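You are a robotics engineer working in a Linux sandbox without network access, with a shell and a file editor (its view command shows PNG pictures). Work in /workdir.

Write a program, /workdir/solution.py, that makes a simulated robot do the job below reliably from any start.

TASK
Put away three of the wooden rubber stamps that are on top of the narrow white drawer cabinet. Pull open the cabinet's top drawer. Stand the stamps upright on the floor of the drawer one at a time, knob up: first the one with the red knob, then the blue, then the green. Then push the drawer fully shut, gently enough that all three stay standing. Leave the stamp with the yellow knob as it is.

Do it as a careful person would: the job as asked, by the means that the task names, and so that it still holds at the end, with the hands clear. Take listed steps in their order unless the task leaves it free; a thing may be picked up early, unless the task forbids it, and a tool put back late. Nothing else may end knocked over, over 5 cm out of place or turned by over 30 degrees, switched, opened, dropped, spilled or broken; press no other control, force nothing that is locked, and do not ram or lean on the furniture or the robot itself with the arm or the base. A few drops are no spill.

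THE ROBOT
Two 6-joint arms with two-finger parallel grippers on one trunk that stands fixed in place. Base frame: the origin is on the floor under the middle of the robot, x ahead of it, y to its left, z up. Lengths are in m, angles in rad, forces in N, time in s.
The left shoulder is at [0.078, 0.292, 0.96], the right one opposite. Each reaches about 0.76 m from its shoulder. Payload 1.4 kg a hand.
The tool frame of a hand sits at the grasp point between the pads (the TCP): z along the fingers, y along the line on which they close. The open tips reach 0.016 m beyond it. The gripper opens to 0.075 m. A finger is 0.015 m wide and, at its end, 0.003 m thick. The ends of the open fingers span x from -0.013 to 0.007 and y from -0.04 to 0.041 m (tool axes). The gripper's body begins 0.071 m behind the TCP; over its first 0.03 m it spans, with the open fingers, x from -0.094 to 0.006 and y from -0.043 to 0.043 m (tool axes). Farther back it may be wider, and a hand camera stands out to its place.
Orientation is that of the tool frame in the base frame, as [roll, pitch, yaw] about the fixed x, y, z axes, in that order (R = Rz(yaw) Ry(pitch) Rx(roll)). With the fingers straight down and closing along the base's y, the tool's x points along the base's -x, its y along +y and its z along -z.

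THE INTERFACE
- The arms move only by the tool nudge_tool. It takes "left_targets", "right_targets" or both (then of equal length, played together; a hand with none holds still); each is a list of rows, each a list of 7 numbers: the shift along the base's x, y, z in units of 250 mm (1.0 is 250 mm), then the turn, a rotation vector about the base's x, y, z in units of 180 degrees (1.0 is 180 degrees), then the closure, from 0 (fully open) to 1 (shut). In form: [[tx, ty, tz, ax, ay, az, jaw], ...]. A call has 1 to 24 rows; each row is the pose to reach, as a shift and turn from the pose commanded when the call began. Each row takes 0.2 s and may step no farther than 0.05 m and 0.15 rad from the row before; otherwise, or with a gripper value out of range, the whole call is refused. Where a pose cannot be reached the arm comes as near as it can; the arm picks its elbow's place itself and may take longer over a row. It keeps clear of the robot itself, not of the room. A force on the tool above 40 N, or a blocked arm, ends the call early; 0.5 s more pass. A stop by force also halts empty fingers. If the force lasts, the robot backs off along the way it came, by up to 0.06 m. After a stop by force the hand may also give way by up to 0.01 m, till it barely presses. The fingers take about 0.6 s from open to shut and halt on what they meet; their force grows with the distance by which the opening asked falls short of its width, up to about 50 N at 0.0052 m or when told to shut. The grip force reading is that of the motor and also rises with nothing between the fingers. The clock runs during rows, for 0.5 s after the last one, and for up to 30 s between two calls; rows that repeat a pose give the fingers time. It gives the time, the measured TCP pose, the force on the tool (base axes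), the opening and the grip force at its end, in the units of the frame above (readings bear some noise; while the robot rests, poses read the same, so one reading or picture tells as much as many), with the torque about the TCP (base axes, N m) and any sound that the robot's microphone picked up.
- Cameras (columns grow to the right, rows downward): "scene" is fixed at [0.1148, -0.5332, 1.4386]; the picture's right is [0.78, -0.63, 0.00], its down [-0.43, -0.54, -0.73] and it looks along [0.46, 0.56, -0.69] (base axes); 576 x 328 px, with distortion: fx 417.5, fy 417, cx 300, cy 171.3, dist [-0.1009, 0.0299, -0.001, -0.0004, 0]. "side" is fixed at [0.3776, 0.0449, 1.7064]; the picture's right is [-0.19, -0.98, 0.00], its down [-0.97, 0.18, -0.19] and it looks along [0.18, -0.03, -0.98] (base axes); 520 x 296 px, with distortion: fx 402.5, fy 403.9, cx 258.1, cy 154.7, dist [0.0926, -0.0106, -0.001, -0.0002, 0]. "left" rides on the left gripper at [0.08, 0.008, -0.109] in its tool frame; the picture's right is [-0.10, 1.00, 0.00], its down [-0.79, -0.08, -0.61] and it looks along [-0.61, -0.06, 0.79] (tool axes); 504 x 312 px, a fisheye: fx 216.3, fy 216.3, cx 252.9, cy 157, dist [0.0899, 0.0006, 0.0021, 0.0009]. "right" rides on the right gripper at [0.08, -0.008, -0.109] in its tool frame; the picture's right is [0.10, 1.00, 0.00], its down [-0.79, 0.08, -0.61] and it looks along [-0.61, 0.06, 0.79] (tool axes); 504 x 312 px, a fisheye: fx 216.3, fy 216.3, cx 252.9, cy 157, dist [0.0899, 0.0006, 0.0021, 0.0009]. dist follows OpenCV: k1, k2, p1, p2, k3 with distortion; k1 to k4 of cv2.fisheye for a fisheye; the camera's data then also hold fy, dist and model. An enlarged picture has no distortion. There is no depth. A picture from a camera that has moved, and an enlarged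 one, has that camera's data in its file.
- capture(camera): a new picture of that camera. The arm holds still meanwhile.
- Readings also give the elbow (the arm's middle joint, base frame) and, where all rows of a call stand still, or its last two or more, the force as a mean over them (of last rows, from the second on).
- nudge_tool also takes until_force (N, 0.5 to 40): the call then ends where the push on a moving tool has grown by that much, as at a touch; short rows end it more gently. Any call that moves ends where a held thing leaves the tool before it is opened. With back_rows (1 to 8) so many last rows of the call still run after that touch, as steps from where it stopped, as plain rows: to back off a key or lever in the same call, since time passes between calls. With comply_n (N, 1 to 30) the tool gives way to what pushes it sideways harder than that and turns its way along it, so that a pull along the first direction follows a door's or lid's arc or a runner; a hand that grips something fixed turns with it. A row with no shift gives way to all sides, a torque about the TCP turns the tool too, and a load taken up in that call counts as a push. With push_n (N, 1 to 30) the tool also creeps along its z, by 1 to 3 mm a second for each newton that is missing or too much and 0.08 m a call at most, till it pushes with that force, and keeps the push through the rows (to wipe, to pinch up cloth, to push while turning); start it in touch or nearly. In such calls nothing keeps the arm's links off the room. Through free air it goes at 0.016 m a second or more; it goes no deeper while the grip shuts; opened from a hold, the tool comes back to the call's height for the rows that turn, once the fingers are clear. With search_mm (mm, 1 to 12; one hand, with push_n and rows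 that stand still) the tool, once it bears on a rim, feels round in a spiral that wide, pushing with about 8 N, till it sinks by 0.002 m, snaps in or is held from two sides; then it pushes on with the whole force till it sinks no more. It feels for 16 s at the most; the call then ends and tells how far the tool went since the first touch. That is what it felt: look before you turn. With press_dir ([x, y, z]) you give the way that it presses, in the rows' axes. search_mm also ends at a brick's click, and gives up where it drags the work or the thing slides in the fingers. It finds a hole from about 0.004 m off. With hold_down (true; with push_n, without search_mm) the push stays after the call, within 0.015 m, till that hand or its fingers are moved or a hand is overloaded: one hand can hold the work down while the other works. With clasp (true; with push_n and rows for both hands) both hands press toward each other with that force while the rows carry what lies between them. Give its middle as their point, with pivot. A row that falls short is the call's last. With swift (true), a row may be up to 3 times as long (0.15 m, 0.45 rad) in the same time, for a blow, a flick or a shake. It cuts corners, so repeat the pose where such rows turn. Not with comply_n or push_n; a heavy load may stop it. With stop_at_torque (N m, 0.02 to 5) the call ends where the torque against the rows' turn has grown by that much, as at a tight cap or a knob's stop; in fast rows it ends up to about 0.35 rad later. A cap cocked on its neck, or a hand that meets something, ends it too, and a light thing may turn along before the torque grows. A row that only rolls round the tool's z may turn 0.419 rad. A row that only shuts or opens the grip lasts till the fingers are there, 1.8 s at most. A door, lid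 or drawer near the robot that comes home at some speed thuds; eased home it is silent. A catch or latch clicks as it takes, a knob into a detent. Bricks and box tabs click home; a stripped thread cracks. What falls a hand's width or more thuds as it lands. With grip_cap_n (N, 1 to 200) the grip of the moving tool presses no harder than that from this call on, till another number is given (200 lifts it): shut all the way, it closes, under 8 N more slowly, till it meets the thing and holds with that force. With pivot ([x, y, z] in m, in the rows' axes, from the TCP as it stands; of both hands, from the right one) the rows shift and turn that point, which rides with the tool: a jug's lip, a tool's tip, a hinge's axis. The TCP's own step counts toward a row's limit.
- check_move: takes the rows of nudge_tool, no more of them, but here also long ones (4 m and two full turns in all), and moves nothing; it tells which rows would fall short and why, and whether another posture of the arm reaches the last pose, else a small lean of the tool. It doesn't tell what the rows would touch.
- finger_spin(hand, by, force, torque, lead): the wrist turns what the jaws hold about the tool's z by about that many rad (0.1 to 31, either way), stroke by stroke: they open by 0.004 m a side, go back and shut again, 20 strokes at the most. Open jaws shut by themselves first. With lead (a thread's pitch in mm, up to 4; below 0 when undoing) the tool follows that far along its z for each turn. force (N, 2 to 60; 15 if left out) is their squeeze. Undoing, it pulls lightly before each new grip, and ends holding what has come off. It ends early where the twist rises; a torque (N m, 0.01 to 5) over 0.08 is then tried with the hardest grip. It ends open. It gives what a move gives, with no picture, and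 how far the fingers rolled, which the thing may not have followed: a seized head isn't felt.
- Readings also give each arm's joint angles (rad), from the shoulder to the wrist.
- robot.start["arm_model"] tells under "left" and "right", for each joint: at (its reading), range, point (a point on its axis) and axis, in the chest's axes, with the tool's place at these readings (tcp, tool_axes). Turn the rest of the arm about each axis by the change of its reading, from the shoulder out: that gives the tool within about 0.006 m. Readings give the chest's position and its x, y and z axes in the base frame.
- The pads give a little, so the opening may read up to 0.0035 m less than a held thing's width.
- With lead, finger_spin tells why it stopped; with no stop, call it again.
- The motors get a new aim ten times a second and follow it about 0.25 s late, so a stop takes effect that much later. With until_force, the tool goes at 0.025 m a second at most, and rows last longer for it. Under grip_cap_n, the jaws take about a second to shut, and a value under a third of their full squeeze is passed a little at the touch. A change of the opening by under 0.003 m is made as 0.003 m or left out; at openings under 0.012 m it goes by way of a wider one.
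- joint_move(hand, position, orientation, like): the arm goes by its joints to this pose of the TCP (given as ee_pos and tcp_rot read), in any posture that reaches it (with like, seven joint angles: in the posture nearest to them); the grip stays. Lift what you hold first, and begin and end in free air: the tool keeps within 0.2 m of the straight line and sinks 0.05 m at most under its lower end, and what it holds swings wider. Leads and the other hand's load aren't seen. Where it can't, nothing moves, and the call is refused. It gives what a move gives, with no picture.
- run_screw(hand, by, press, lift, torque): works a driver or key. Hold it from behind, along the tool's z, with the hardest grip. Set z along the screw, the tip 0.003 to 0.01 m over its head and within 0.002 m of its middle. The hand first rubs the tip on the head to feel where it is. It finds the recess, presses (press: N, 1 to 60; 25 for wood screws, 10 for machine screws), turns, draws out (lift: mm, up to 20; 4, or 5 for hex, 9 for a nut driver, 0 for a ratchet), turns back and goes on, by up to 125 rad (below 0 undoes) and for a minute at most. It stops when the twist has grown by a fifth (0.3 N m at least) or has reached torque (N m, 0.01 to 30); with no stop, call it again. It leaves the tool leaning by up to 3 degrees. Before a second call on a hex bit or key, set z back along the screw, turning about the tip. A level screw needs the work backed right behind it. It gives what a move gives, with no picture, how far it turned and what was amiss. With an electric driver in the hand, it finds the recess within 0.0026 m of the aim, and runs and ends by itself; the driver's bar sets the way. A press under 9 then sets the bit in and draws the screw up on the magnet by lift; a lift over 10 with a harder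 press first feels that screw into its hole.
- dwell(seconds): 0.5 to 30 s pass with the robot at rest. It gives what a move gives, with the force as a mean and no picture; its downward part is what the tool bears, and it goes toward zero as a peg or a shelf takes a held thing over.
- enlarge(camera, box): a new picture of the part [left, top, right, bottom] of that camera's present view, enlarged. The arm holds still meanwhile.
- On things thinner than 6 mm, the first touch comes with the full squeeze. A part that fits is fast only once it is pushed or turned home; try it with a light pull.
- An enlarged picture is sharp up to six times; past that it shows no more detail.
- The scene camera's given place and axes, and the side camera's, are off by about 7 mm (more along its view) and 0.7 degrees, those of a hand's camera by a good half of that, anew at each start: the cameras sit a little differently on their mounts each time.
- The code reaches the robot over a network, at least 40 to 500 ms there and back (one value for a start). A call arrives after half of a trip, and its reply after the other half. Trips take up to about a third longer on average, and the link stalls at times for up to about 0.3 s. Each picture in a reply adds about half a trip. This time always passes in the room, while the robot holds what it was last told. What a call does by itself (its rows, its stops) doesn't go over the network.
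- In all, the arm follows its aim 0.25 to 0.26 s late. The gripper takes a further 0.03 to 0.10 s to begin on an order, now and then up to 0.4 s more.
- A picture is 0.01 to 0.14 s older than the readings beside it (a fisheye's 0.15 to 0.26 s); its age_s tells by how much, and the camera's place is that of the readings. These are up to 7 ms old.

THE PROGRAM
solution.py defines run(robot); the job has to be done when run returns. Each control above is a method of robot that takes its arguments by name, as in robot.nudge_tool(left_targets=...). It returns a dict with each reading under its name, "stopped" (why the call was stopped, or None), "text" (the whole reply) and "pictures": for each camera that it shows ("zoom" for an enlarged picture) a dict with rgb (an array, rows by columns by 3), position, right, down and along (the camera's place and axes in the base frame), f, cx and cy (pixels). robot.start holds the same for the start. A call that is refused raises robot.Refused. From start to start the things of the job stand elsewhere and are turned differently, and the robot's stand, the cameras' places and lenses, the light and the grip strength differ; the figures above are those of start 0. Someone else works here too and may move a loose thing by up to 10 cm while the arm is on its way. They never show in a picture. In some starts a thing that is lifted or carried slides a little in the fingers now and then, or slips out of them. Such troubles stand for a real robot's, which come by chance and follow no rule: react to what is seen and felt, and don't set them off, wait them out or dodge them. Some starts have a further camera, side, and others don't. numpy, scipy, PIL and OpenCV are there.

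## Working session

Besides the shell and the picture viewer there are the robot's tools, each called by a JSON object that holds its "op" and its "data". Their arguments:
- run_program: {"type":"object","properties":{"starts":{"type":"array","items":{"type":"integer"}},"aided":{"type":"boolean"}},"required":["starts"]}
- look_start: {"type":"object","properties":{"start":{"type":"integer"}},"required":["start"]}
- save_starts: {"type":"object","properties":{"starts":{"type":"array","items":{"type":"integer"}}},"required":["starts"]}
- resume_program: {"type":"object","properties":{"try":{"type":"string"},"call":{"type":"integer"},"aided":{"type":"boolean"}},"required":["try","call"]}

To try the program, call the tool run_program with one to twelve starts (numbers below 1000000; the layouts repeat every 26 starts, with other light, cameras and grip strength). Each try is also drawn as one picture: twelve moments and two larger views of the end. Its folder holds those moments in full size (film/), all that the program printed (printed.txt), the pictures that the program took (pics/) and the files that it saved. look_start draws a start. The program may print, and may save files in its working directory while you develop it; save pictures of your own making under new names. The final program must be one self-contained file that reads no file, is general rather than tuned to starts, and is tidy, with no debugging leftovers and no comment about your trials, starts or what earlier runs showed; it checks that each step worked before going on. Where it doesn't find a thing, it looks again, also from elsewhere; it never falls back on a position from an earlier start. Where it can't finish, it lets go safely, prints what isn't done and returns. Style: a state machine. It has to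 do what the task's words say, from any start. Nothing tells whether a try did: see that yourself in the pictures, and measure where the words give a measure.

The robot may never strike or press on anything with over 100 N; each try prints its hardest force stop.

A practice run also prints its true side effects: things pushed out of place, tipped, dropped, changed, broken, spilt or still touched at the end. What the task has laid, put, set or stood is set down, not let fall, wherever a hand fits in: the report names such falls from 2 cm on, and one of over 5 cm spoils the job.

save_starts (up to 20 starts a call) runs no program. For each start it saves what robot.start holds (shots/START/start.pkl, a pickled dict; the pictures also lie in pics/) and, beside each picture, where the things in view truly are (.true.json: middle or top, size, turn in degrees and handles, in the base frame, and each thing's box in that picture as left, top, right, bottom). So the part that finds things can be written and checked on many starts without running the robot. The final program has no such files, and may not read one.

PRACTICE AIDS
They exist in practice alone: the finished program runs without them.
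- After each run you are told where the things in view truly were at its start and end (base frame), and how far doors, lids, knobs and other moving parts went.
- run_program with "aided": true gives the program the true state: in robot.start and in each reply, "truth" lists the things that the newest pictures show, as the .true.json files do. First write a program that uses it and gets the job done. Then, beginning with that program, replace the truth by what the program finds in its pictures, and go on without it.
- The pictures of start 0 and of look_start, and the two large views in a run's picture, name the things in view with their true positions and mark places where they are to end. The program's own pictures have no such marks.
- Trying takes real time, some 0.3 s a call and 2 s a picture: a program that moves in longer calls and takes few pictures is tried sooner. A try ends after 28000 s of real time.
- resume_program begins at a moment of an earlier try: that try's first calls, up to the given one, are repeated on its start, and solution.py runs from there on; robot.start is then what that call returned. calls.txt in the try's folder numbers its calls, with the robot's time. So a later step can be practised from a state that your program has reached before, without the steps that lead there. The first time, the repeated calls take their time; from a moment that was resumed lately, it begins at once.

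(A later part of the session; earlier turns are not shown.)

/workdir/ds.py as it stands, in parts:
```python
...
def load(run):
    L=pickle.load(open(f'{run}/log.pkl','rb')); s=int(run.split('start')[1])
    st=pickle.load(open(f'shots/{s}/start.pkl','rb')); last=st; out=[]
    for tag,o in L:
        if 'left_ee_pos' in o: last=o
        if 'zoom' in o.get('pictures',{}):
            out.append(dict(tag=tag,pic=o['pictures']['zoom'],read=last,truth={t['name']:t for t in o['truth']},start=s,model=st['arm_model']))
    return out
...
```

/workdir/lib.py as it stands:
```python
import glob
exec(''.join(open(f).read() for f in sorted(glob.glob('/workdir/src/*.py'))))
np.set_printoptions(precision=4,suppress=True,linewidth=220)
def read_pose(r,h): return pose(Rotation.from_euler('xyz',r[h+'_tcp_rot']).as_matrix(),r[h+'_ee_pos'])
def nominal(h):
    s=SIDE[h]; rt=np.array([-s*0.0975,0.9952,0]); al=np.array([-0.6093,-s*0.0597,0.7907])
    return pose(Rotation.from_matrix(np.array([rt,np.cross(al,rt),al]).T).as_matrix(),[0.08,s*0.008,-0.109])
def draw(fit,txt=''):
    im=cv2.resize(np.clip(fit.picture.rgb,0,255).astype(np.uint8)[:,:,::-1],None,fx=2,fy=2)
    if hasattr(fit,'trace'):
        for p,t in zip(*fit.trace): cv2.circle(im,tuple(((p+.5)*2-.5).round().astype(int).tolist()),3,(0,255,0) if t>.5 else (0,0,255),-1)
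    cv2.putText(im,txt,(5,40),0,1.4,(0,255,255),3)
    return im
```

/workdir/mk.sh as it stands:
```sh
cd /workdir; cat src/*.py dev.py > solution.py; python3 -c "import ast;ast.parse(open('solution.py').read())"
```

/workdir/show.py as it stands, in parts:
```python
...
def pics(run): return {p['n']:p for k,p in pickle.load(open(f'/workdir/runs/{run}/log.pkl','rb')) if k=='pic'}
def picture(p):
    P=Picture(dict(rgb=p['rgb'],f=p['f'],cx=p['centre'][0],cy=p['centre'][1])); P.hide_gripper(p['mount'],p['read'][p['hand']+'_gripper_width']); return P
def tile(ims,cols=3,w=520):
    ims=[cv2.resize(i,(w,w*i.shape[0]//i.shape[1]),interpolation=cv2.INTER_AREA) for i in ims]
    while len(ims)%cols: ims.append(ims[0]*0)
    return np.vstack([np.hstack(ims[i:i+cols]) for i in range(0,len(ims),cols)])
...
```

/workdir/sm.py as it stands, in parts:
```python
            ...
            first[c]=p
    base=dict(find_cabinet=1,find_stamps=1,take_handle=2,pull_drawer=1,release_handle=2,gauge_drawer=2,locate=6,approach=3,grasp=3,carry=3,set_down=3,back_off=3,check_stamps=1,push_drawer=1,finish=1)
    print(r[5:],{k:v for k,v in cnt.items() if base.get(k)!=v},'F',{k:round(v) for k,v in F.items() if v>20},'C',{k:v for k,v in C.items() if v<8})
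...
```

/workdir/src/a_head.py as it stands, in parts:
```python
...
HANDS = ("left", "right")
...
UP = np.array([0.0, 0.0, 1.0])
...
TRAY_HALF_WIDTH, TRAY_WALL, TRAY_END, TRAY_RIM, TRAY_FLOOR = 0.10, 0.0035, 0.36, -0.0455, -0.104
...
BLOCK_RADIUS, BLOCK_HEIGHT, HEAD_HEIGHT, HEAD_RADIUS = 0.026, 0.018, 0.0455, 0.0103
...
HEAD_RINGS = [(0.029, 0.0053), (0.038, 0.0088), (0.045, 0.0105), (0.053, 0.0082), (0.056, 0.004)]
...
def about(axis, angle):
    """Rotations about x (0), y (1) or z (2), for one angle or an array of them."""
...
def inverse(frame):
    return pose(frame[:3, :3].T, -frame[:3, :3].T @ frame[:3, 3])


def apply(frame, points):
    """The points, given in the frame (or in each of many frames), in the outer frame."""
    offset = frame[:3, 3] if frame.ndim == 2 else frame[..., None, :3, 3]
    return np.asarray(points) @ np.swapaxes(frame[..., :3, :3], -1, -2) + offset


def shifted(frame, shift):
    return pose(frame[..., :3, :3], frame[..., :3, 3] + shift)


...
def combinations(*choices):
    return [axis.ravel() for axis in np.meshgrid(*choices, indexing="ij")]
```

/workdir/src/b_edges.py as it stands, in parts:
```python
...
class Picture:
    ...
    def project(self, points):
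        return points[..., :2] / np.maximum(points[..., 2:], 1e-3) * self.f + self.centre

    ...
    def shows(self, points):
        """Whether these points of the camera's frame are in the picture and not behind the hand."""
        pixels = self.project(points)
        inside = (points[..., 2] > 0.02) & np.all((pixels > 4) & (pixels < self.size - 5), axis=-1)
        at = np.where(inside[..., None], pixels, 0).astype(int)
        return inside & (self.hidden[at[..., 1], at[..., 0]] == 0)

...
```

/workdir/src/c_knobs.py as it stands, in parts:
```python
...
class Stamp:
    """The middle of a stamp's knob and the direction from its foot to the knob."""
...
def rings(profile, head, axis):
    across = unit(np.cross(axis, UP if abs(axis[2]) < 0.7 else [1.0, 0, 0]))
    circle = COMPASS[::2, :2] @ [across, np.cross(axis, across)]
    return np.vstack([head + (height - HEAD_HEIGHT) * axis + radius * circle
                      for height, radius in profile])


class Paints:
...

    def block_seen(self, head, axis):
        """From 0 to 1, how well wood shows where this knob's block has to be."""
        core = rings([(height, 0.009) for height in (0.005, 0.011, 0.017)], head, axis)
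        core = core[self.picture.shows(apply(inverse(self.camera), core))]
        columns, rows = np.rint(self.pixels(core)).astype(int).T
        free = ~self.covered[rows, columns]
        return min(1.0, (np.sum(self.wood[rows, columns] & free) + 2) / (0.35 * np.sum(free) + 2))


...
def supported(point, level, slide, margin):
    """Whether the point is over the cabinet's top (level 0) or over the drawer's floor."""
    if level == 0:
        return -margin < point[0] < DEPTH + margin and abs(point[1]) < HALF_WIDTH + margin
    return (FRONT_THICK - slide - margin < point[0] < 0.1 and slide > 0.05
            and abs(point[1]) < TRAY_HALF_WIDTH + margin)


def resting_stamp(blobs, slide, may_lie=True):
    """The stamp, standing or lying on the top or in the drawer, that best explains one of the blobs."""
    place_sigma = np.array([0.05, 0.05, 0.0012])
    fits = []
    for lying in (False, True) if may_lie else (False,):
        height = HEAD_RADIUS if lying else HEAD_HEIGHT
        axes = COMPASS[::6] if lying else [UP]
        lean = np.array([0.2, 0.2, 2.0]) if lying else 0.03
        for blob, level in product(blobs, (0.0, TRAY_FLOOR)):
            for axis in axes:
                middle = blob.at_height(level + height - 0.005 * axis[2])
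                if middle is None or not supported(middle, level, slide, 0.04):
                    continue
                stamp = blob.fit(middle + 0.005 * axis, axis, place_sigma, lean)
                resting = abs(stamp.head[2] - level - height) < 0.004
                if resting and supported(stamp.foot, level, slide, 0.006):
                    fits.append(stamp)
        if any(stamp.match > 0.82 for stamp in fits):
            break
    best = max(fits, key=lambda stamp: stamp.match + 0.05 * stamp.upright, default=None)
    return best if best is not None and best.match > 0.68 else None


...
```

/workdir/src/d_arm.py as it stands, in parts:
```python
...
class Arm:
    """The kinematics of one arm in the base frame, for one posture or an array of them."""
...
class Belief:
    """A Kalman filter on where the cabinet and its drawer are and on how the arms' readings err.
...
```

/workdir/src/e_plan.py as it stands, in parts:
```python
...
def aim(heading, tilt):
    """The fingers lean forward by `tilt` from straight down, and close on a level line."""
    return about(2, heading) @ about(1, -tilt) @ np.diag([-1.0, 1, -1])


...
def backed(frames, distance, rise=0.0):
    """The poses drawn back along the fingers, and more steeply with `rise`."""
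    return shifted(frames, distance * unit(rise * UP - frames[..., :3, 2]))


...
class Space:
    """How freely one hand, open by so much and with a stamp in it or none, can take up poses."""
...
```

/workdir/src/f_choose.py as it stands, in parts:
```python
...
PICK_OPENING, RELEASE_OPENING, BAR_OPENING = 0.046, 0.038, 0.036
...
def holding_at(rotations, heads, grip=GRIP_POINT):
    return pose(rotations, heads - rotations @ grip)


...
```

```bash
cd /workdir; export OMP_NUM_THREADS=1; grep -h "grip_cap_n': 18" runs/01[135]*/log.txt | grep -o "w0\.[0-9]*" | sort | uniq -c; python3 - <<'E'
import json,glob,pickle
for f in glob.glob('shots/2/pics/*right.true.json'):
    for t in json.load(open(f))['things']:
        if 'stamp' in t['name']: print(t['name'],t['size'])
print(pickle.load(open('shots/2/start.pkl','rb'))['arm_model']['right']['range'])
E
cat > tl.py <<'E'
from show import *
import time
def belief_of(run):
    s=int(run.split('start')[1]); st=pickle.load(open(f'shots/{s}/start.pkl','rb'))
    arms={h:Arm(st['arm_model'][h],st['chest position']) for h in HANDS}
    b=Belief(arms,{h:read_pose(st,h) for h in HANDS})
    P=[o for k,o in pickle.load(open(f'runs/{run}/log.pkl','rb')) if k=='pic']
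    b.mean=P[-5]['mean'].copy(); return b
TIP=np.array([-0.001,0,0.007])
def study(b,stamp,others):
    az=np.arctan2(stamp.axis[1],stamp.axis[0]); res={}
    heading,tilt=combinations(az+np.radians([0,180]),np.radians(np.arange(-45,61,3)))
    PT=np.radians(np.arange(-45,79,6))
    for hand in HANDS:
        frames=holding_at(aim(heading,tilt),stamp.head,TIP)
        paths=np.stack([backed(frames,d,0.5) for d in (0.005,0.03,0.06)],axis=1)
        merit=Space(b,hand,0.04,others).merit(paths,0.016)
        ax=stamp.axis@frames[:,:3,:3]; lt=np.arctan2(-ax[:,0],-ax[:,2])
        if merit.max()<=0: continue
        res[hand]=np.degrees(lt[merit>0])
    return res
def places(b,others):
    PT=np.radians(np.arange(-60,91,6)); out={}
    for hand in HANDS:
        sp=Space(b,hand,RELEASE_OPENING,others)
        for name,(x,y,z) in dict(drawer=([-0.046,-0.06,-0.08,-0.11,-0.14,-0.17],[-0.06,-0.03,0,0.03,0.06],TRAY_FLOOR),top=([0.034,0.05],np.linspace(-.1,.1,5),0)).items():
            t,X,Y,h=combinations(PT,x,y,np.radians(np.arange(-135,136,15)))
            fr=holding_at(aim(h,t),np.c_[X,Y,np.full(len(X),z+HEAD_HEIGHT)],TIP)
            m=sp.merit(np.stack([fr,shifted(fr,0.04*UP)],axis=1),0.014).reshape(len(PT),-1).max(1)
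            out[hand,name]=np.degrees(PT[m>0.15])
    return out
if __name__=='__main__':
  rng=np.random.default_rng(0)
  for run in ['015_start19','015_start21','015_start22','015_start23']:
    b=belief_of(run); pl=places(b,[]); print(run,b.mean[:5],{k:(v.min().round(),v.max().round()) for k,v in pl.items() if len(v)})
    for where,p in (('top',[0.05,0.05,0.0103]),('top',[0.09,-0.06,0.0103]),('dr',[-0.06,0.03,TRAY_FLOOR+0.0103]),('dr',[-0.12,-0.03,TRAY_FLOOR+0.0103])):
        line=[]
        for az in range(0,360,30):
            ax=about(2,np.radians(az))@[np.cos(0.12),0,-np.sin(0.12)]
            res=study(b,Stamp(np.array(p)+0.015*ax*[1,1,0],ax),[])
            gap=min([np.abs(np.subtract.outer(lt,np.r_[pl[h,'drawer'],pl[h,'top']])).min() for h,lt in res.items()],default=-1)
            line.append(f'{gap:4.0f}')
        print('  ',where,p[:2],*line)
E
python3 tl.py
```

```text
      1 w0.019
      5 w0.0191
      2 w0.0192
      3 w0.0193
      8 w0.0194
     10 w0.0195
      6 w0.0196
      9 w0.0197
     16 w0.0198
      2 w0.0199
      3 w0.02
      1 w0.0202
thanks stamp [0.046, 0.024, 0.056]
for you stamp [0.046, 0.024, 0.056]
hello stamp [0.046, 0.024, 0.056]
congrats stamp [0.046, 0.024, 0.056]
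[[-2.58309, 3.01942], [-1.53589, 2.05949], [0.0, 0.0], [0.03491, 3.05433], [-1.53589, 1.53589], [0.03491, 3.10669], [-2.05949, 2.05949]]
015_start19 [ 0.596   0.0217  0.6201 -0.0097  0.2672] {('left', 'drawer'): (np.float64(-54.0), np.float64(66.0)), ('left', 'top'): (np.float64(30.0), np.float64(90.0)), ('right', 'drawer'): (np.float64(-54.0), np.float64(72.0)), ('right', 'top'): (np.float64(30.0), np.float64(90.0))}
   top [0.05, 0.05]   49   -1   -1   -1   -1    1    1    1    1   -1   -1   46
   top [0.09, -0.06]   -1   64   -1   -1   -1    1    1    1    1   -1   -1   -1
   dr [-0.06, 0.03]   31   37   -1   -1   25   13    7    1   -1   -1   31   31
   dr [-0.12, -0.03]   22   22   22    1   16    1   25    1   10    1   25   25
015_start21 [ 0.6496  0.0215  0.62   -0.0193  0.263 ] {('left', 'drawer'): (np.float64(-36.0), np.float64(66.0)), ('left', 'top'): (np.float64(42.0), np.float64(90.0)), ('right', 'drawer'): (np.float64(-42.0), np.float64(72.0)), ('right', 'top'): (np.float64(42.0), np.float64(90.0))}
   top [0.05, 0.05]   -1   -1   -1   -1   -1    1    1   -1   -1   -1   -1   67
   top [0.09, -0.06]   -1   -1   -1   -1   -1   -1   -1   -1   -1   -1   -1   -1
   dr [-0.06, 0.03]   46   -1   -1   -1   -1   31   28   10   -1   -1   -1   -1
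   dr [-0.12, -0.03]   -1   34   34   16   34   -1   -1   37   22    1   37   37
015_start22 [ 0.541   0.0265  0.6202 -0.0061  0.231 ] {('left', 'drawer'): (np.float64(-54.0), np.float64(66.0)), ('left', 'top'): (np.float64(-60.0), np.float64(90.0)), ('right', 'drawer'): (np.float64(-54.0), np.float64(72.0)), ('right', 'top'): (np.float64(-60.0), np.float64(90.0))}
   top [0.05, 0.05]   34   40   58   -1   -1    1    1    1    1   -1   -1   34
   top [0.09, -0.06]   49   46   52   -1    1    1    1    1    1   -1   -1   58
   dr [-0.06, 0.03]   28   31   28    4   19    7   16    1    1    1   28   31
   dr [-0.12, -0.03]   13    7    1    1    1    4    1    4    4    1    4    7
015_start23 [0.6009 0.0824 0.6208 0.0039 0.2574] {('left', 'drawer'): (np.float64(-60.0), np.float64(66.0)), ('left', 'top'): (np.float64(-42.0), np.float64(90.0)), ('right', 'drawer'): (np.float64(-42.0), np.float64(72.0)), ('right', 'top'): (np.float64(42.0), np.float64(90.0))}
   top [0.05, 0.05]   43   55   -1   -1   -1    1    1    1   -1   -1   -1   43
   top [0.09, -0.06]   -1   -1   -1   -1   -1    1    1    1   -1   -1   -1   -1
   dr [-0.06, 0.03]   28   31   -1    4   19    7    7    1   -1   31   28   31
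   dr [-0.12, -0.03]   19   16    1    1   10   19   19    1    7    1   19   19
```

```bash
cd /workdir; export OMP_NUM_THREADS=1; cat > t14.py <<'E'
from show import *
ims=[]
for run in sys.argv[1:]:
    ps=pics(run); state=None; last=None
    for l in open(f'runs/{run}/log.txt'):
        if l.startswith('=='): state,colour=l.split()[1:3]
        if ' LOOK ' in l:
            n=int(l.split()[0])
            if state=='set_down':
                for m in (last,n):
                    p=ps[m]; P=picture(p); c=P.project(apply(inverse(p['mount']),np.array([0,0,0.012]))).astype(int)
                    im=np.clip(255*(p['rgb'][:,:,::-1]/255)**0.7,0,255).astype(np.uint8)[c[1]-90:c[1]+70,c[0]-80:c[0]+80]
                    im=cv2.resize(im,(260,260),interpolation=cv2.INTER_CUBIC); cv2.putText(im,f'{run[9:]}:{m}',(3,16),0,0.6,(0,255,255),2); ims.append(im)
            last=n
cv2.imwrite('v/s.png',tile(ims,6,260))
E
python3 t14.py 015_start25 015_start23 015_start27
```

```text
(no output)
```

View /workdir/v/s.png

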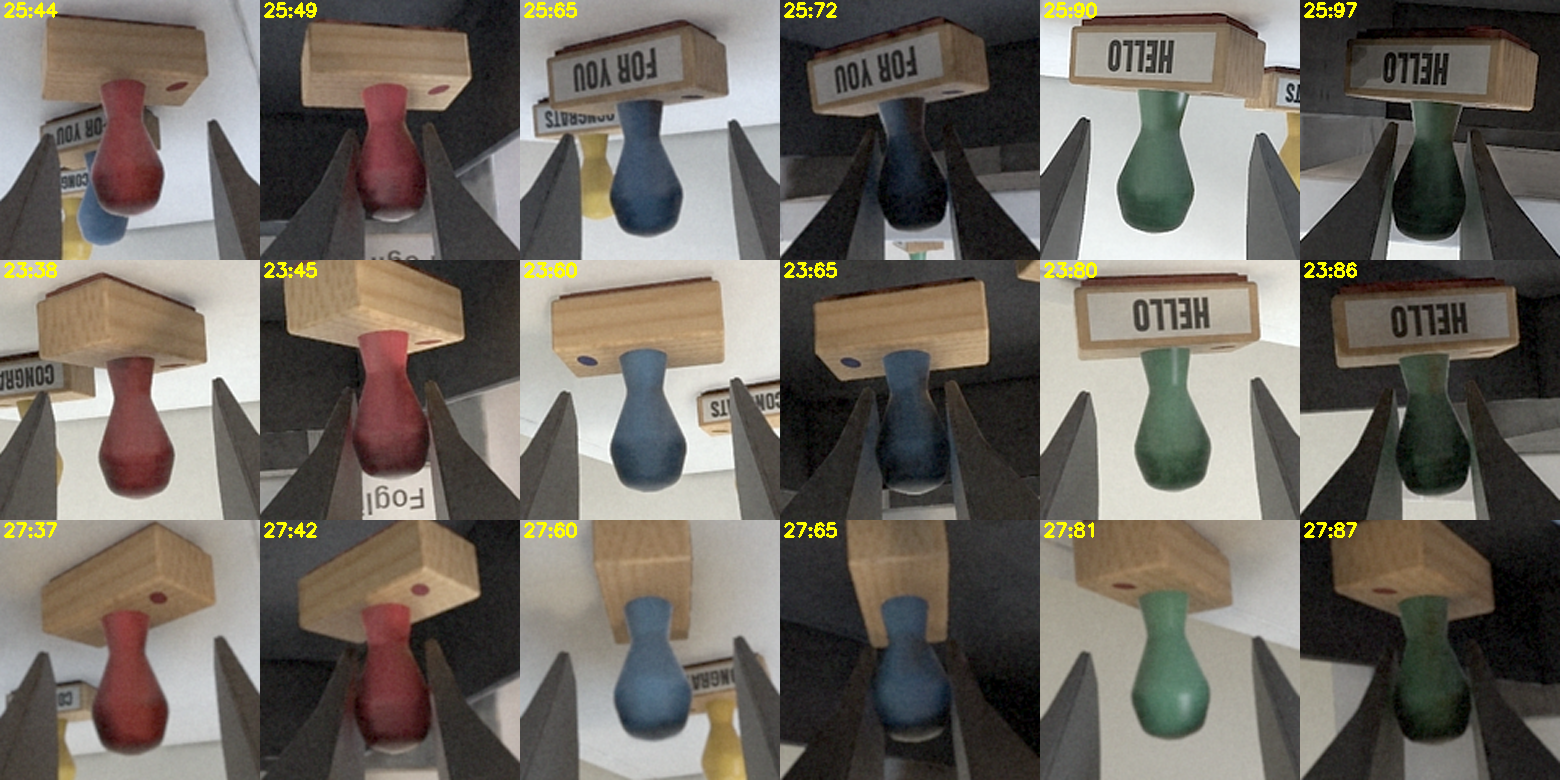

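```bash
cd /workdir; cat > ed.py <<'E'
def sub(f,a,b):
    f='/workdir/src/'+f if not f.startswith('dev') else '/workdir/'+f
    s=open(f).read(); assert s.count(a)==1,(f,s.count(a),a); open(f,'w').write(s.replace(a,b))
E
python3 - <<'E'
from ed import sub
sub('c_knobs.py','''    def block_seen(self, head, axis):''','''    def in_plain_view(self, stamp):
        outline = rings(HEAD_RINGS, stamp.head, stamp.axis)
        return self.picture.shows(apply(inverse(self.camera), outline)).mean() > 0.85

    def block_seen(self, head, axis):''')
sub('c_knobs.py','''                if resting and supported(stamp.foot, level, slide, 0.006):
                    fits.append(stamp)''','''                if resting and supported(stamp.foot, level, slide, 0.006):
                    fits += [stamp] if stamp.upright or blob.paints.in_plain_view(stamp) else []''')
E
sh mk.sh
```

```text
(no output)
```

{"op": "run_program", "data": {"starts": [28,33,104,1007,5013,20019,77777,300121,654321,999001]}}

```text
start 28: the program ran to its end; ended at 207 s after 114 calls; force stops 0; side effects: none; picture: runs/016_start28/film.png
truly, at the start (base frame, m): top drawer middle [0.665, 0.03, 0.537], slid to 0.0 (shut 0.0, open 0.315); thanks stamp middle [0.581, 0.091, 0.648], turned -142.0 degrees; for you stamp middle [0.569, -0.009, 0.648], turned 28.0 degrees; hello stamp middle [0.609, -0.077, 0.648], turned 85.0 degrees; green-backed scouring sponge middle [0.48, 0.275, 0.756]; wooden gift tag middle [0.36, 0.405, 0.741], turned -85.0 degrees; paint brush middle [0.53, 0.346, 0.745], turned 3.0 degrees; paint pot lid middle [0.62, 0.285, 0.776], turned -90.0 degrees; paint pot middle [0.62, 0.285, 0.76], turned -90.0 degrees; wooden plaque middle [0.49, 0.435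, 0.743], turned -86.0 degrees; wooden gift tag middle [0.365, 0.5, 0.741], turned -96.0 degrees; rinsing jar middle [0.72, 0.285, 0.782], turned -90.0 degrees; congrats stamp middle [0.695, 0.03, 0.648], turned -90.0 degrees
truly, at the end (base frame, m): top drawer middle [0.664, 0.03, 0.537], slid to 0.0004 (shut 0.0, open 0.315); thanks stamp middle [0.742, 0.096, 0.543], turned -142.0 degrees; for you stamp middle [0.744, 0.03, 0.543], turned 13.0 degrees; hello stamp middle [0.709, -0.028, 0.543], turned 24.0 degrees; wooden gift tag middle [0.36, 0.405, 0.741], turned -85.0 degrees; green-backed scouring sponge middle [0.48, 0.275, 0.756]; wooden gift tag middle [0.365, 0.5, 0.741], turned -96.0 degrees; wooden plaque middle [0.49, 0.435, 0.743], turned -86.0 degrees; paint brush middle [0.53, 0.346, 0.745], turned 3.0 degrees; paint pot lid middle [0.62, 0.285, 0.776], turned -90.0 degrees; eraser middle [0.5, 0.56, 0.745], turned -22.0 degrees; paint pot middle [0.62, 0.285, 0.76], turned -90.0 degrees; paper folding stick middle [0.385, 0.625, 0.743], turned -4.0 degrees; glue stick cap middle [0.505, 0.635, 0.816], turned -90.0 degrees; glue stick middle [0.505, 0.635, 0.778], turned -90.0 degrees; gold ink pad lid middle [0.69, 0.417, 0.755], turned to -0.0 degrees (shut 0.0, open 120.0)
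truly, parts that move: top drawer slides from 0 (shut) to 315 (open) mm: 0 at the start, 0 to 239.5 on the way, 0.4 at the end; gold ink pad lid turns from 0 (shut) to 120 (open) degrees: -0 at the start, -0 to -0 on the way, -0 at the end; second drawer slides from 0 (shut) to 315 (open) mm: 0 at the start, 0 to 0 on the way, 0 at the end; third drawer slides from 0 (shut) to 315 (open) mm: 0 at the start, 0 to 0 on the way, 0 at the end; fourth drawer slides from 0 (shut) to 315 (open) mm: 0 at the start, 0 to 0 on the way, 0 at the end
The red, blue and green stamps stand in the top drawer, and it is shut.

start 33: the program ran to its end; ended at 215 s after 118 calls; force stops 0; side effects: none; picture: runs/016_start33/film.png
truly, at the start (base frame, m): top drawer middle [0.715, 0.08, 0.537], slid to 0.0 (shut 0.0, open 0.315); thanks stamp middle [0.685, 0.112, 0.648], turned 6.0 degrees; for you stamp middle [0.621, 0.049, 0.648], turned 13.0 degrees; hello stamp middle [0.638, -0.038, 0.648], turned 58.0 degrees; green-backed scouring sponge middle [0.53, 0.325, 0.756]; wooden gift tag middle [0.41, 0.455, 0.741], turned -85.0 degrees; paint brush middle [0.58, 0.396, 0.745], turned 3.0 degrees; paint pot lid middle [0.67, 0.335, 0.776], turned -90.0 degrees; paint pot middle [0.67, 0.335, 0.76], turned -90.0 degrees; wooden plaque middle [0.54, 0.485, 0.743], turned -86.0 degrees; wooden gift tag middle [0.415, 0.55, 0.741], turned -96.0 degrees; rinsing jar middle [0.77, 0.335, 0.782], turned -90.0 degrees; gold ink pad lid middle [0.74, 0.467, 0.755], turned to -0.0 degrees (shut 0.0, open 120.0); congrats stamp middle [0.754, 0.08, 0.648], turned -90.0 degrees; gold ink pad middle [0.744, 0.467, 0.746], turned -90.0 degrees; eraser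 middle [0.55, 0.61, 0.745], turned -22.0 degrees
truly, at the end (base frame, m): top drawer middle [0.714, 0.08, 0.537], slid to 0.0003 (shut 0.0, open 0.315); thanks stamp middle [0.806, 0.144, 0.543], turned 44.0 degrees; for you stamp middle [0.793, 0.073, 0.543], turned 28.0 degrees; hello stamp middle [0.74, 0.022, 0.543], turned 35.0 degrees; wooden gift tag middle [0.41, 0.455, 0.741], turned -85.0 degrees; green-backed scouring sponge middle [0.53, 0.325, 0.756]; wooden gift tag middle [0.415, 0.55, 0.741], turned -96.0 degrees; wooden plaque middle [0.54, 0.485, 0.743], turned -86.0 degrees; paint brush middle [0.58, 0.396, 0.745], turned 3.0 degrees; paint pot lid middle [0.67, 0.335, 0.776], turned -90.0 degrees; paint pot middle [0.67, 0.335, 0.76], turned -90.0 degrees; eraser middle [0.55, 0.61, 0.745], turned -22.0 degrees; paper folding stick middle [0.435, 0.675, 0.743], turned -4.0 degrees; glue stick cap middle [0.555, 0.685, 0.816], turned -90.0 degrees
truly, parts that move: top drawer slides from 0 (shut) to 315 (open) mm: 0 at the start, 0 to 253.7 on the way, 0.3 at the end; gold ink pad lid turns from 0 (shut) to 120 (open) degrees: -0 at the start, -0 to -0 on the way, -0 at the end; second drawer slides from 0 (shut) to 315 (open) mm: 0 at the start, 0 to 0 on the way, 0 at the end; third drawer slides from 0 (shut) to 315 (open) mm: 0 at the start, 0 to 0 on the way, 0 at the end; fourth drawer slides from 0 (shut) to 315 (open) mm: 0 at the start, 0 to 0 on the way, 0 at the end; fifth drawer slides from 0 (shut) to 315 (open) mm: 0 at the start, 0 to 0 on the way, 0 at the end
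The red, blue and green stamps stand in the top drawer, and it is shut.

start 104: the program ran to its end; ended at 48 s after 29 calls; force stops 0; side effects: none; picture: runs/016_start104/film.png
truly, at the start (base frame, m): top drawer middle [0.765, -0.02, 0.537], slid to 0.0 (shut 0.0, open 0.315); thanks stamp middle [0.733, 0.088, 0.648], turned -155.0 degrees; for you stamp middle [0.681, -0.015, 0.648], turned 4.0 degrees; hello stamp middle [0.701, -0.087, 0.648], turned -146.0 degrees; wooden gift tag middle [0.46, 0.355, 0.741], turned -85.0 degrees; green-backed scouring sponge middle [0.58, 0.225, 0.756]; wooden gift tag middle [0.465, 0.45, 0.741], turned -96.0 degrees; paint brush middle [0.63, 0.296, 0.745], turned 3.0 degrees; wooden plaque middle [0.59, 0.385, 0.743], turned -86.0 degrees; paint pot lid middle [0.72, 0.235, 0.776], turned -90.0 degrees; paint pot middle [0.72, 0.235, 0.76], turned -90.0 degrees
truly, at the end (base frame, m): top drawer middle [0.514, -0.02, 0.537], slid to 0.2504 (shut 0.0, open 0.315); thanks stamp middle [0.733, 0.088, 0.648], turned -155.0 degrees; top drawer inside top [0.588, -0.02, 0.516], turned -90.0 degrees; for you stamp middle [0.681, -0.015, 0.648], turned 4.0 degrees; hello stamp middle [0.701, -0.087, 0.648], turned -146.0 degrees; wooden gift tag middle [0.46, 0.355, 0.741], turned -85.0 degrees; green-backed scouring sponge middle [0.58, 0.225, 0.756]; wooden gift tag middle [0.465, 0.45, 0.741], turned -96.0 degrees; paint pot lid middle [0.72, 0.235, 0.776], turned -90.0 degrees; paint pot middle [0.72, 0.235, 0.76], turned -90.0 degrees; congrats stamp middle [0.873, -0.02, 0.648], turned -90.0 degrees; wooden plaque middle [0.59, 0.385, 0.743], turned -86.0 degrees; paint brush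 middle [0.63, 0.296, 0.745], turned 3.0 degrees; paper folding stick middle [0.485, 0.575, 0.743], turned -4.0 degrees; rinsing jar middle [0.82, 0.235, 0.782], turned -90.0 degrees; second drawer middle [0.765, -0.02, 0.441], slid to 0.0 (shut 0.0, open 0.315)
truly, parts that move: top drawer slides from 0 (shut) to 315 (open) mm: 0 at the start, 0 to 250.4 on the way, 250.4 at the end; second drawer slides from 0 (shut) to 315 (open) mm: 0 at the start, 0 to 0 on the way, 0 at the end; third drawer slides from 0 (shut) to 315 (open) mm: 0 at the start, 0 to 0 on the way, 0 at the end; fourth drawer slides from 0 (shut) to 315 (open) mm: 0 at the start, 0 to 0 on the way, 0 at the end
Stopped: the red stamp cannot be reached.

start 1007: the program ran to its end; ended at 191 s after 118 calls; force stops 0; side effects: none; picture: runs/016_start1007/film.png
truly, at the start (base frame, m): top drawer middle [0.715, 0.03, 0.537], slid to 0.0 (shut 0.0, open 0.315); thanks stamp middle [0.64, 0.069, 0.648], turned -156.0 degrees; for you stamp middle [0.66, 0.004, 0.648], turned -30.0 degrees; hello stamp middle [0.669, -0.086, 0.648], turned 74.0 degrees; green-backed scouring sponge middle [0.53, 0.275, 0.756]; wooden gift tag middle [0.41, 0.405, 0.741], turned -85.0 degrees; paint brush middle [0.58, 0.346, 0.745], turned 3.0 degrees; paint pot lid middle [0.67, 0.285, 0.776], turned -90.0 degrees; paint pot middle [0.67, 0.285, 0.76], turned -90.0 degrees; wooden plaque middle [0.54, 0.435, 0.743], turned -86.0 degrees
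truly, at the end (base frame, m): top drawer middle [0.714, 0.03, 0.537], slid to 0.0003 (shut 0.0, open 0.315); thanks stamp middle [0.814, 0.088, 0.543], turned -118.0 degrees; for you stamp middle [0.78, 0.026, 0.543], turned -30.0 degrees; hello stamp middle [0.819, -0.028, 0.543], turned 29.0 degrees; wooden gift tag middle [0.41, 0.405, 0.741], turned -85.0 degrees; wooden gift tag middle [0.415, 0.5, 0.741], turned -96.0 degrees; green-backed scouring sponge middle [0.53, 0.275, 0.756]; wooden plaque middle [0.54, 0.435, 0.743], turned -86.0 degrees; paint brush middle [0.58, 0.346, 0.745], turned 3.0 degrees; paper folding stick middle [0.435, 0.625, 0.743], turned -4.0 degrees; eraser middle [0.55, 0.56, 0.745], turned -22.0 degrees; paint pot lid middle [0.67, 0.285, 0.776], turned -90.0 degrees; paint pot middle [0.67, 0.285, 0.76], turned -90.0 degrees; glue stick cap middle [0.555, 0.635, 0.816], turned -90.0 degrees; glue stick middle [0.555, 0.635, 0.778], turned -90.0 degrees
truly, parts that move: top drawer slides from 0 (shut) to 315 (open) mm: 0 at the start, 0 to 261.7 on the way, 0.3 at the end; second drawer slides from 0 (shut) to 315 (open) mm: 0 at the start, 0 to 0 on the way, 0 at the end; third drawer slides from 0 (shut) to 315 (open) mm: 0 at the start, 0 to 0 on the way, 0 at the end; fourth drawer slides from 0 (shut) to 315 (open) mm: 0 at the start, 0 to 0 on the way, 0 at the end; gold ink pad lid turns from 0 (shut) to 120 (open) degrees: -0 at the start, -0 to -0 on the way, -0 at the end; fifth drawer slides from 0 (shut) to 315 (open) mm: 0 at the start, 0 to 0 on the way, 0 at the end
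The red, blue and green stamps stand in the top drawer, and it is shut.

start 5013: the program ran to its end; ended at 202 s after 118 calls; force stops 0; side effects: none; picture: runs/016_start5013/film.png
truly, at the start (base frame, m): top drawer middle [0.765, 0.03, 0.537], slid to 0.0 (shut 0.0, open 0.315); thanks stamp middle [0.684, 0.102, 0.648], turned -144.0 degrees; for you stamp middle [0.706, 0.043, 0.648], turned -146.0 degrees; hello stamp middle [0.67, -0.05, 0.648], turned -112.0 degrees; green-backed scouring sponge middle [0.58, 0.275, 0.756]; wooden gift tag middle [0.46, 0.405, 0.741], turned -85.0 degrees; paint brush middle [0.63, 0.346, 0.745], turned 3.0 degrees; wooden plaque middle [0.59, 0.435, 0.743], turned -86.0 degrees; wooden gift tag middle [0.465, 0.5, 0.741], turned -96.0 degrees; paint pot lid middle [0.72, 0.285, 0.776], turned -90.0 degrees; paint pot middle [0.72, 0.285, 0.76], turned -90.0 degrees
truly, at the end (base frame, m): top drawer middle [0.765, 0.03, 0.537], slid to 0.0 (shut 0.0, open 0.315); thanks stamp middle [0.854, 0.089, 0.543], turned -106.0 degrees; for you stamp middle [0.827, 0.033, 0.543], turned -142.0 degrees; hello stamp middle [0.854, -0.031, 0.543], turned -142.0 degrees; wooden gift tag middle [0.46, 0.405, 0.741], turned -85.0 degrees; wooden gift tag middle [0.465, 0.5, 0.741], turned -96.0 degrees; green-backed scouring sponge middle [0.58, 0.275, 0.756]; wooden plaque middle [0.59, 0.435, 0.743], turned -86.0 degrees; paint brush middle [0.63, 0.346, 0.745], turned 3.0 degrees; paper folding stick middle [0.485, 0.625, 0.743], turned -4.0 degrees; eraser middle [0.6, 0.56, 0.745], turned -22.0 degrees; paint pot lid middle [0.72, 0.285, 0.776], turned -90.0 degrees; glue stick cap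 middle [0.605, 0.635, 0.816], turned -90.0 degrees; paint pot middle [0.72, 0.285, 0.76], turned -90.0 degrees; glue stick middle [0.605, 0.635, 0.778], turned -90.0 degrees
truly, parts that move: top drawer slides from 0 (shut) to 315 (open) mm: 0 at the start, 0 to 263.7 on the way, 0 at the end; second drawer slides from 0 (shut) to 315 (open) mm: 0 at the start, 0 to 0 on the way, 0 at the end; third drawer slides from 0 (shut) to 315 (open) mm: 0 at the start, 0 to 0 on the way, 0 at the end; fourth drawer slides from 0 (shut) to 315 (open) mm: 0 at the start, 0 to 0 on the way, 0 at the end; gold ink pad lid turns from 0 (shut) to 120 (open) degrees: -0 at the start, -0 to -0 on the way, -0 at the end
The red, blue and green stamps stand in the top drawer, and it is shut.

start 20019: the program ran to its end; ended at 237 s after 120 calls; force stops 0; side effects: none; picture: runs/016_start20019/film.png
truly, at the start (base frame, m): top drawer middle [0.715, 0.03, 0.537], slid to 0.0 (shut 0.0, open 0.315); thanks stamp middle [0.629, 0.113, 0.648], turned 55.0 degrees; for you stamp middle [0.686, 0.08, 0.648], turned -80.0 degrees; hello stamp middle [0.69, -0.055, 0.648], turned -42.0 degrees; green-backed scouring sponge middle [0.53, 0.275, 0.756]; wooden gift tag middle [0.41, 0.405, 0.741], turned -85.0 degrees; paint brush middle [0.58, 0.346, 0.745], turned 3.0 degrees; paint pot lid middle [0.67, 0.285, 0.776], turned -90.0 degrees; paint pot middle [0.67, 0.285, 0.76], turned -90.0 degrees; wooden plaque middle [0.54, 0.435, 0.743], turned -86.0 degrees; wooden gift tag middle [0.415, 0.5, 0.741], turned -96.0 degrees; rinsing jar middle [0.77, 0.285, 0.782], turned -90.0 degrees; eraser middle [0.55, 0.56, 0.745], turned -22.0 degrees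; gold ink pad lid middle [0.74, 0.417, 0.755], turned to -0.0 degrees (shut 0.0, open 120.0); gold ink pad middle [0.744, 0.417, 0.746], turned -90.0 degrees; paper folding stick middle [0.435, 0.625, 0.743], turned -4.0 degrees
truly, at the end (base frame, m): top drawer middle [0.714, 0.03, 0.537], slid to 0.0003 (shut 0.0, open 0.315); thanks stamp middle [0.82, 0.09, 0.543], turned 93.0 degrees; for you stamp middle [0.785, 0.028, 0.543], turned -88.0 degrees; hello stamp middle [0.818, -0.03, 0.543], turned -71.0 degrees; wooden gift tag middle [0.41, 0.405, 0.741], turned -85.0 degrees; wooden gift tag middle [0.415, 0.5, 0.741], turned -96.0 degrees; green-backed scouring sponge middle [0.53, 0.275, 0.756]; wooden plaque middle [0.54, 0.435, 0.743], turned -86.0 degrees; paint brush middle [0.58, 0.346, 0.745], turned 3.0 degrees; paper folding stick middle [0.435, 0.625, 0.743], turned -4.0 degrees; eraser middle [0.55, 0.56, 0.745], turned -22.0 degrees; paint pot lid middle [0.67, 0.285, 0.776], turned -90.0 degrees; paint pot middle [0.67, 0.285, 0.76], turned -90.0 degrees; glue stick cap middle [0.555, 0.635, 0.816], turned -90.0 degrees; glue stick middle [0.555, 0.635, 0.778], turned -90.0 degrees
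truly, parts that move: top drawer slides from 0 (shut) to 315 (open) mm: 0 at the start, 0 to 263.6 on the way, 0.3 at the end; gold ink pad lid turns from 0 (shut) to 120 (open) degrees: -0 at the start, -0 to -0 on the way, -0 at the end; second drawer slides from 0 (shut) to 315 (open) mm: 0 at the start, 0 to 0 on the way, 0 at the end; third drawer slides from 0 (shut) to 315 (open) mm: 0 at the start, 0 to 0 on the way, 0 at the end; fourth drawer slides from 0 (shut) to 315 (open) mm: 0 at the start, 0 to 0 on the way, 0 at the end
The red, blue and green stamps stand in the top drawer, and it is shut.

start 77777: the program ran to its end; ended at 241 s after 122 calls; force stops 0; side effects: none; picture: runs/016_start77777/film.png
truly, at the start (base frame, m): top drawer middle [0.715, 0.03, 0.537], slid to 0.0 (shut 0.0, open 0.315); thanks stamp middle [0.696, 0.106, 0.648], turned -126.0 degrees; for you stamp middle [0.661, 0.037, 0.648], turned 53.0 degrees; hello stamp middle [0.691, -0.034, 0.648], turned -45.0 degrees; green-backed scouring sponge middle [0.53, 0.275, 0.756]; wooden gift tag middle [0.41, 0.405, 0.741], turned -85.0 degrees; paint brush middle [0.58, 0.346, 0.745], turned 3.0 degrees; wooden plaque middle [0.54, 0.435, 0.743], turned -86.0 degrees; paint pot lid middle [0.67, 0.285, 0.776], turned -90.0 degrees; wooden gift tag middle [0.415, 0.5, 0.741], turned -96.0 degrees; paint pot middle [0.67, 0.285, 0.76], turned -90.0 degrees
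truly, at the end (base frame, m): top drawer middle [0.714, 0.03, 0.537], slid to 0.0002 (shut 0.0, open 0.315); thanks stamp middle [0.807, 0.089, 0.543], turned -96.0 degrees; for you stamp middle [0.773, 0.031, 0.543], turned 98.0 degrees; hello stamp middle [0.811, -0.033, 0.543], turned -82.0 degrees; wooden gift tag middle [0.41, 0.405, 0.741], turned -85.0 degrees; green-backed scouring sponge middle [0.53, 0.275, 0.756]; wooden gift tag middle [0.415, 0.5, 0.741], turned -96.0 degrees; wooden plaque middle [0.54, 0.435, 0.743], turned -86.0 degrees; paint brush middle [0.58, 0.346, 0.745], turned 3.0 degrees; paper folding stick middle [0.435, 0.625, 0.743], turned -4.0 degrees; eraser middle [0.55, 0.56, 0.745], turned -22.0 degrees; paint pot lid middle [0.67, 0.285, 0.776], turned -90.0 degrees; paint pot middle [0.67, 0.285, 0.76], turned -90.0 degrees; glue stick cap middle [0.555, 0.635, 0.816], turned -90.0 degrees; glue stick middle [0.555, 0.635, 0.778], turned -90.0 degrees
truly, parts that move: top drawer slides from 0 (shut) to 315 (open) mm: 0 at the start, 0 to 257.3 on the way, 0.2 at the end; second drawer slides from 0 (shut) to 315 (open) mm: 0 at the start, 0 to 0 on the way, 0 at the end; third drawer slides from 0 (shut) to 315 (open) mm: 0 at the start, 0 to 0 on the way, 0 at the end; fourth drawer slides from 0 (shut) to 315 (open) mm: 0 at the start, 0 to 0 on the way, 0 at the end; gold ink pad lid turns from 0 (shut) to 120 (open) degrees: -0 at the start, -0 to -0 on the way, -0 at the end
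The red, blue and green stamps stand in the top drawer, and it is shut.

start 300121: the program ran to its end; ended at 207 s after 121 calls; force stops 0; side effects: none; picture: runs/016_start300121/film.png
truly, at the start (base frame, m): top drawer middle [0.715, 0.03, 0.537], slid to 0.0 (shut 0.0, open 0.315); thanks stamp middle [0.665, 0.15, 0.648], turned 24.0 degrees; for you stamp middle [0.652, -0.01, 0.648], turned -135.0 degrees; hello stamp middle [0.652, -0.089, 0.648], turned -34.0 degrees; green-backed scouring sponge middle [0.53, 0.275, 0.756]; wooden gift tag middle [0.41, 0.405, 0.741], turned -85.0 degrees; paint brush middle [0.58, 0.346, 0.745], turned 3.0 degrees; paint pot lid middle [0.67, 0.285, 0.776], turned -90.0 degrees; paint pot middle [0.67, 0.285, 0.76], turned -90.0 degrees; wooden plaque middle [0.54, 0.435, 0.743], turned -86.0 degrees; wooden gift tag middle [0.415, 0.5, 0.741], turned -96.0 degrees; rinsing jar middle [0.77, 0.285, 0.782], turned -90.0 degrees
truly, at the end (base frame, m): top drawer middle [0.715, 0.03, 0.537], slid to 0.0 (shut 0.0, open 0.315); thanks stamp middle [0.811, 0.088, 0.543], turned 40.0 degrees; for you stamp middle [0.776, 0.028, 0.543], turned -83.0 degrees; hello stamp middle [0.816, -0.03, 0.543], turned -72.0 degrees; wooden gift tag middle [0.41, 0.405, 0.741], turned -85.0 degrees; wooden gift tag middle [0.415, 0.5, 0.741], turned -96.0 degrees; green-backed scouring sponge middle [0.53, 0.275, 0.756]; wooden plaque middle [0.54, 0.435, 0.743], turned -86.0 degrees; paint brush middle [0.58, 0.346, 0.745], turned 3.0 degrees; paper folding stick middle [0.435, 0.625, 0.743], turned -4.0 degrees; eraser middle [0.55, 0.56, 0.745], turned -22.0 degrees; paint pot lid middle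 [0.67, 0.285, 0.776], turned -90.0 degrees; paint pot middle [0.67, 0.285, 0.76], turned -90.0 degrees; glue stick cap middle [0.555, 0.635, 0.816], turned -90.0 degrees; glue stick middle [0.555, 0.635, 0.778], turned -90.0 degrees
truly, parts that move: top drawer slides from 0 (shut) to 315 (open) mm: 0 at the start, 0 to 260 on the way, 0 at the end; second drawer slides from 0 (shut) to 315 (open) mm: 0 at the start, 0 to 0 on the way, 0 at the end; third drawer slides from 0 (shut) to 315 (open) mm: 0 at the start, 0 to 0 on the way, 0 at the end; fourth drawer slides from 0 (shut) to 315 (open) mm: 0 at the start, 0 to 0 on the way, 0 at the end; gold ink pad lid turns from 0 (shut) to 120 (open) degrees: -0 at the start, -0 to -0 on the way, -0 at the end; fifth drawer slides from 0 (shut) to 315 (open) mm: 0 at the start, 0 to 0 on the way, 0 at the end
The red, blue and green stamps stand in the top drawer, and it is shut.

start 654321: the program ran to its end; ended at 212 s after 113 calls; force stops 0; side effects: none; picture: runs/016_start654321/film.png
truly, at the start (base frame, m): top drawer middle [0.665, 0.03, 0.537], slid to 0.0 (shut 0.0, open 0.315); thanks stamp middle [0.574, 0.141, 0.648], turned 93.0 degrees; for you stamp middle [0.619, 0.088, 0.648], turned 108.0 degrees; hello stamp middle [0.585, -0.017, 0.648], turned 28.0 degrees; green-backed scouring sponge middle [0.48, 0.275, 0.756]; wooden gift tag middle [0.36, 0.405, 0.741], turned -85.0 degrees; paint brush middle [0.53, 0.346, 0.745], turned 3.0 degrees; paint pot lid middle [0.62, 0.285, 0.776], turned -90.0 degrees; paint pot middle [0.62, 0.285, 0.76], turned -90.0 degrees; wooden plaque middle [0.49, 0.435, 0.743], turned -86.0 degrees; wooden gift tag middle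 [0.365, 0.5, 0.741], turned -96.0 degrees; rinsing jar middle [0.72, 0.285, 0.782], turned -90.0 degrees; gold ink pad lid middle [0.69, 0.417, 0.755], turned to -0.0 degrees (shut 0.0, open 120.0)
truly, at the end (base frame, m): top drawer middle [0.664, 0.03, 0.537], slid to 0.0001 (shut 0.0, open 0.315); thanks stamp middle [0.741, 0.09, 0.543], turned 117.0 degrees; for you stamp middle [0.728, 0.027, 0.543], turned 100.0 degrees; hello stamp middle [0.705, -0.032, 0.543], turned 13.0 degrees; wooden gift tag middle [0.36, 0.405, 0.741], turned -85.0 degrees; green-backed scouring sponge middle [0.48, 0.275, 0.756]; wooden gift tag middle [0.365, 0.5, 0.741], turned -96.0 degrees; wooden plaque middle [0.49, 0.435, 0.743], turned -86.0 degrees; paint brush middle [0.53, 0.346, 0.745], turned 3.0 degrees; paint pot lid middle [0.62, 0.285, 0.776], turned -90.0 degrees; eraser middle [0.5, 0.56, 0.745], turned -22.0 degrees; paint pot middle [0.62, 0.285, 0.76], turned -90.0 degrees; paper folding stick middle [0.385, 0.625, 0.743], turned -4.0 degrees; glue stick cap middle [0.505, 0.635, 0.816], turned -90.0 degrees; glue stick middle [0.505, 0.635, 0.778], turned -90.0 degrees; gold ink pad lid middle [0.69, 0.417, 0.755], turned to -0.0 degrees (shut 0.0, open 120.0)
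truly, parts that move: top drawer slides from 0 (shut) to 315 (open) mm: 0 at the start, 0 to 236.7 on the way, 0.1 at the end; gold ink pad lid turns from 0 (shut) to 120 (open) degrees: -0 at the start, -0 to -0 on the way, -0 at the end; second drawer slides from 0 (shut) to 315 (open) mm: 0 at the start, 0 to 0 on the way, 0 at the end; third drawer slides from 0 (shut) to 315 (open) mm: 0 at the start, 0 to 0 on the way, 0 at the end; fourth drawer slides from 0 (shut) to 315 (open) mm: 0 at the start, 0 to 0 on the way, 0 at the end; fifth drawer slides from 0 (shut) to 315 (open) mm: 0 at the start, 0 to 0 on the way, 0 at the end
The red, blue and green stamps stand in the top drawer, and it is shut.

start 999001: the program ran to its end; ended at 220 s after 119 calls; force stops 0; side effects: none; picture: runs/016_start999001/film.png
truly, at the start (base frame, m): top drawer middle [0.715, 0.03, 0.537], slid to 0.0 (shut 0.0, open 0.315); thanks stamp middle [0.665, 0.15, 0.648], turned 24.0 degrees; for you stamp middle [0.652, -0.01, 0.648], turned -135.0 degrees; hello stamp middle [0.652, -0.089, 0.648], turned -34.0 degrees; green-backed scouring sponge middle [0.53, 0.275, 0.756]; wooden gift tag middle [0.41, 0.405, 0.741], turned -85.0 degrees; paint brush middle [0.58, 0.346, 0.745], turned 3.0 degrees; paint pot lid middle [0.67, 0.285, 0.776], turned -90.0 degrees; paint pot middle [0.67, 0.285, 0.76], turned -90.0 degrees; wooden plaque middle [0.54, 0.435, 0.743], turned -86.0 degrees; wooden gift tag middle [0.415, 0.5, 0.741], turned -96.0 degrees; rinsing jar middle [0.77, 0.285, 0.782], turned -90.0 degrees
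truly, at the end (base frame, m): top drawer middle [0.715, 0.03, 0.537], slid to 0.0 (shut 0.0, open 0.315); thanks stamp middle [0.816, 0.088, 0.543], turned 40.0 degrees; for you stamp middle [0.795, 0.031, 0.543], turned -105.0 degrees; hello stamp middle [0.783, -0.029, 0.543], turned -80.0 degrees; wooden gift tag middle [0.41, 0.405, 0.741], turned -85.0 degrees; wooden gift tag middle [0.415, 0.5, 0.741], turned -96.0 degrees; green-backed scouring sponge middle [0.53, 0.275, 0.756]; wooden plaque middle [0.54, 0.435, 0.743], turned -86.0 degrees; paint brush middle [0.58, 0.346, 0.745], turned 3.0 degrees; paper folding stick middle [0.435, 0.625, 0.743], turned -4.0 degrees; eraser middle [0.55, 0.56, 0.745], turned -22.0 degrees; paint pot lid middle [0.67, 0.285, 0.776], turned -90.0 degrees; paint pot middle [0.67, 0.285, 0.76], turned -90.0 degrees; glue stick cap middle [0.555, 0.635, 0.816], turned -90.0 degrees; glue stick middle [0.555, 0.635, 0.778], turned -90.0 degrees
truly, parts that move: top drawer slides from 0 (shut) to 315 (open) mm: 0 at the start, 0 to 259.9 on the way, 0 at the end; second drawer slides from 0 (shut) to 315 (open) mm: 0 at the start, 0 to 0 on the way, 0 at the end; third drawer slides from 0 (shut) to 315 (open) mm: 0 at the start, 0 to 0 on the way, 0 at the end; fourth drawer slides from 0 (shut) to 315 (open) mm: 0 at the start, 0 to 0 on the way, 0 at the end; gold ink pad lid turns from 0 (shut) to 120 (open) degrees: -0 at the start, -0 to -0 on the way, -0 at the end; fifth drawer slides from 0 (shut) to 315 (open) mm: 0 at the start, 0 to 0 on the way, 0 at the end
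The red, blue and green stamps stand in the top drawer, and it is shut.
```

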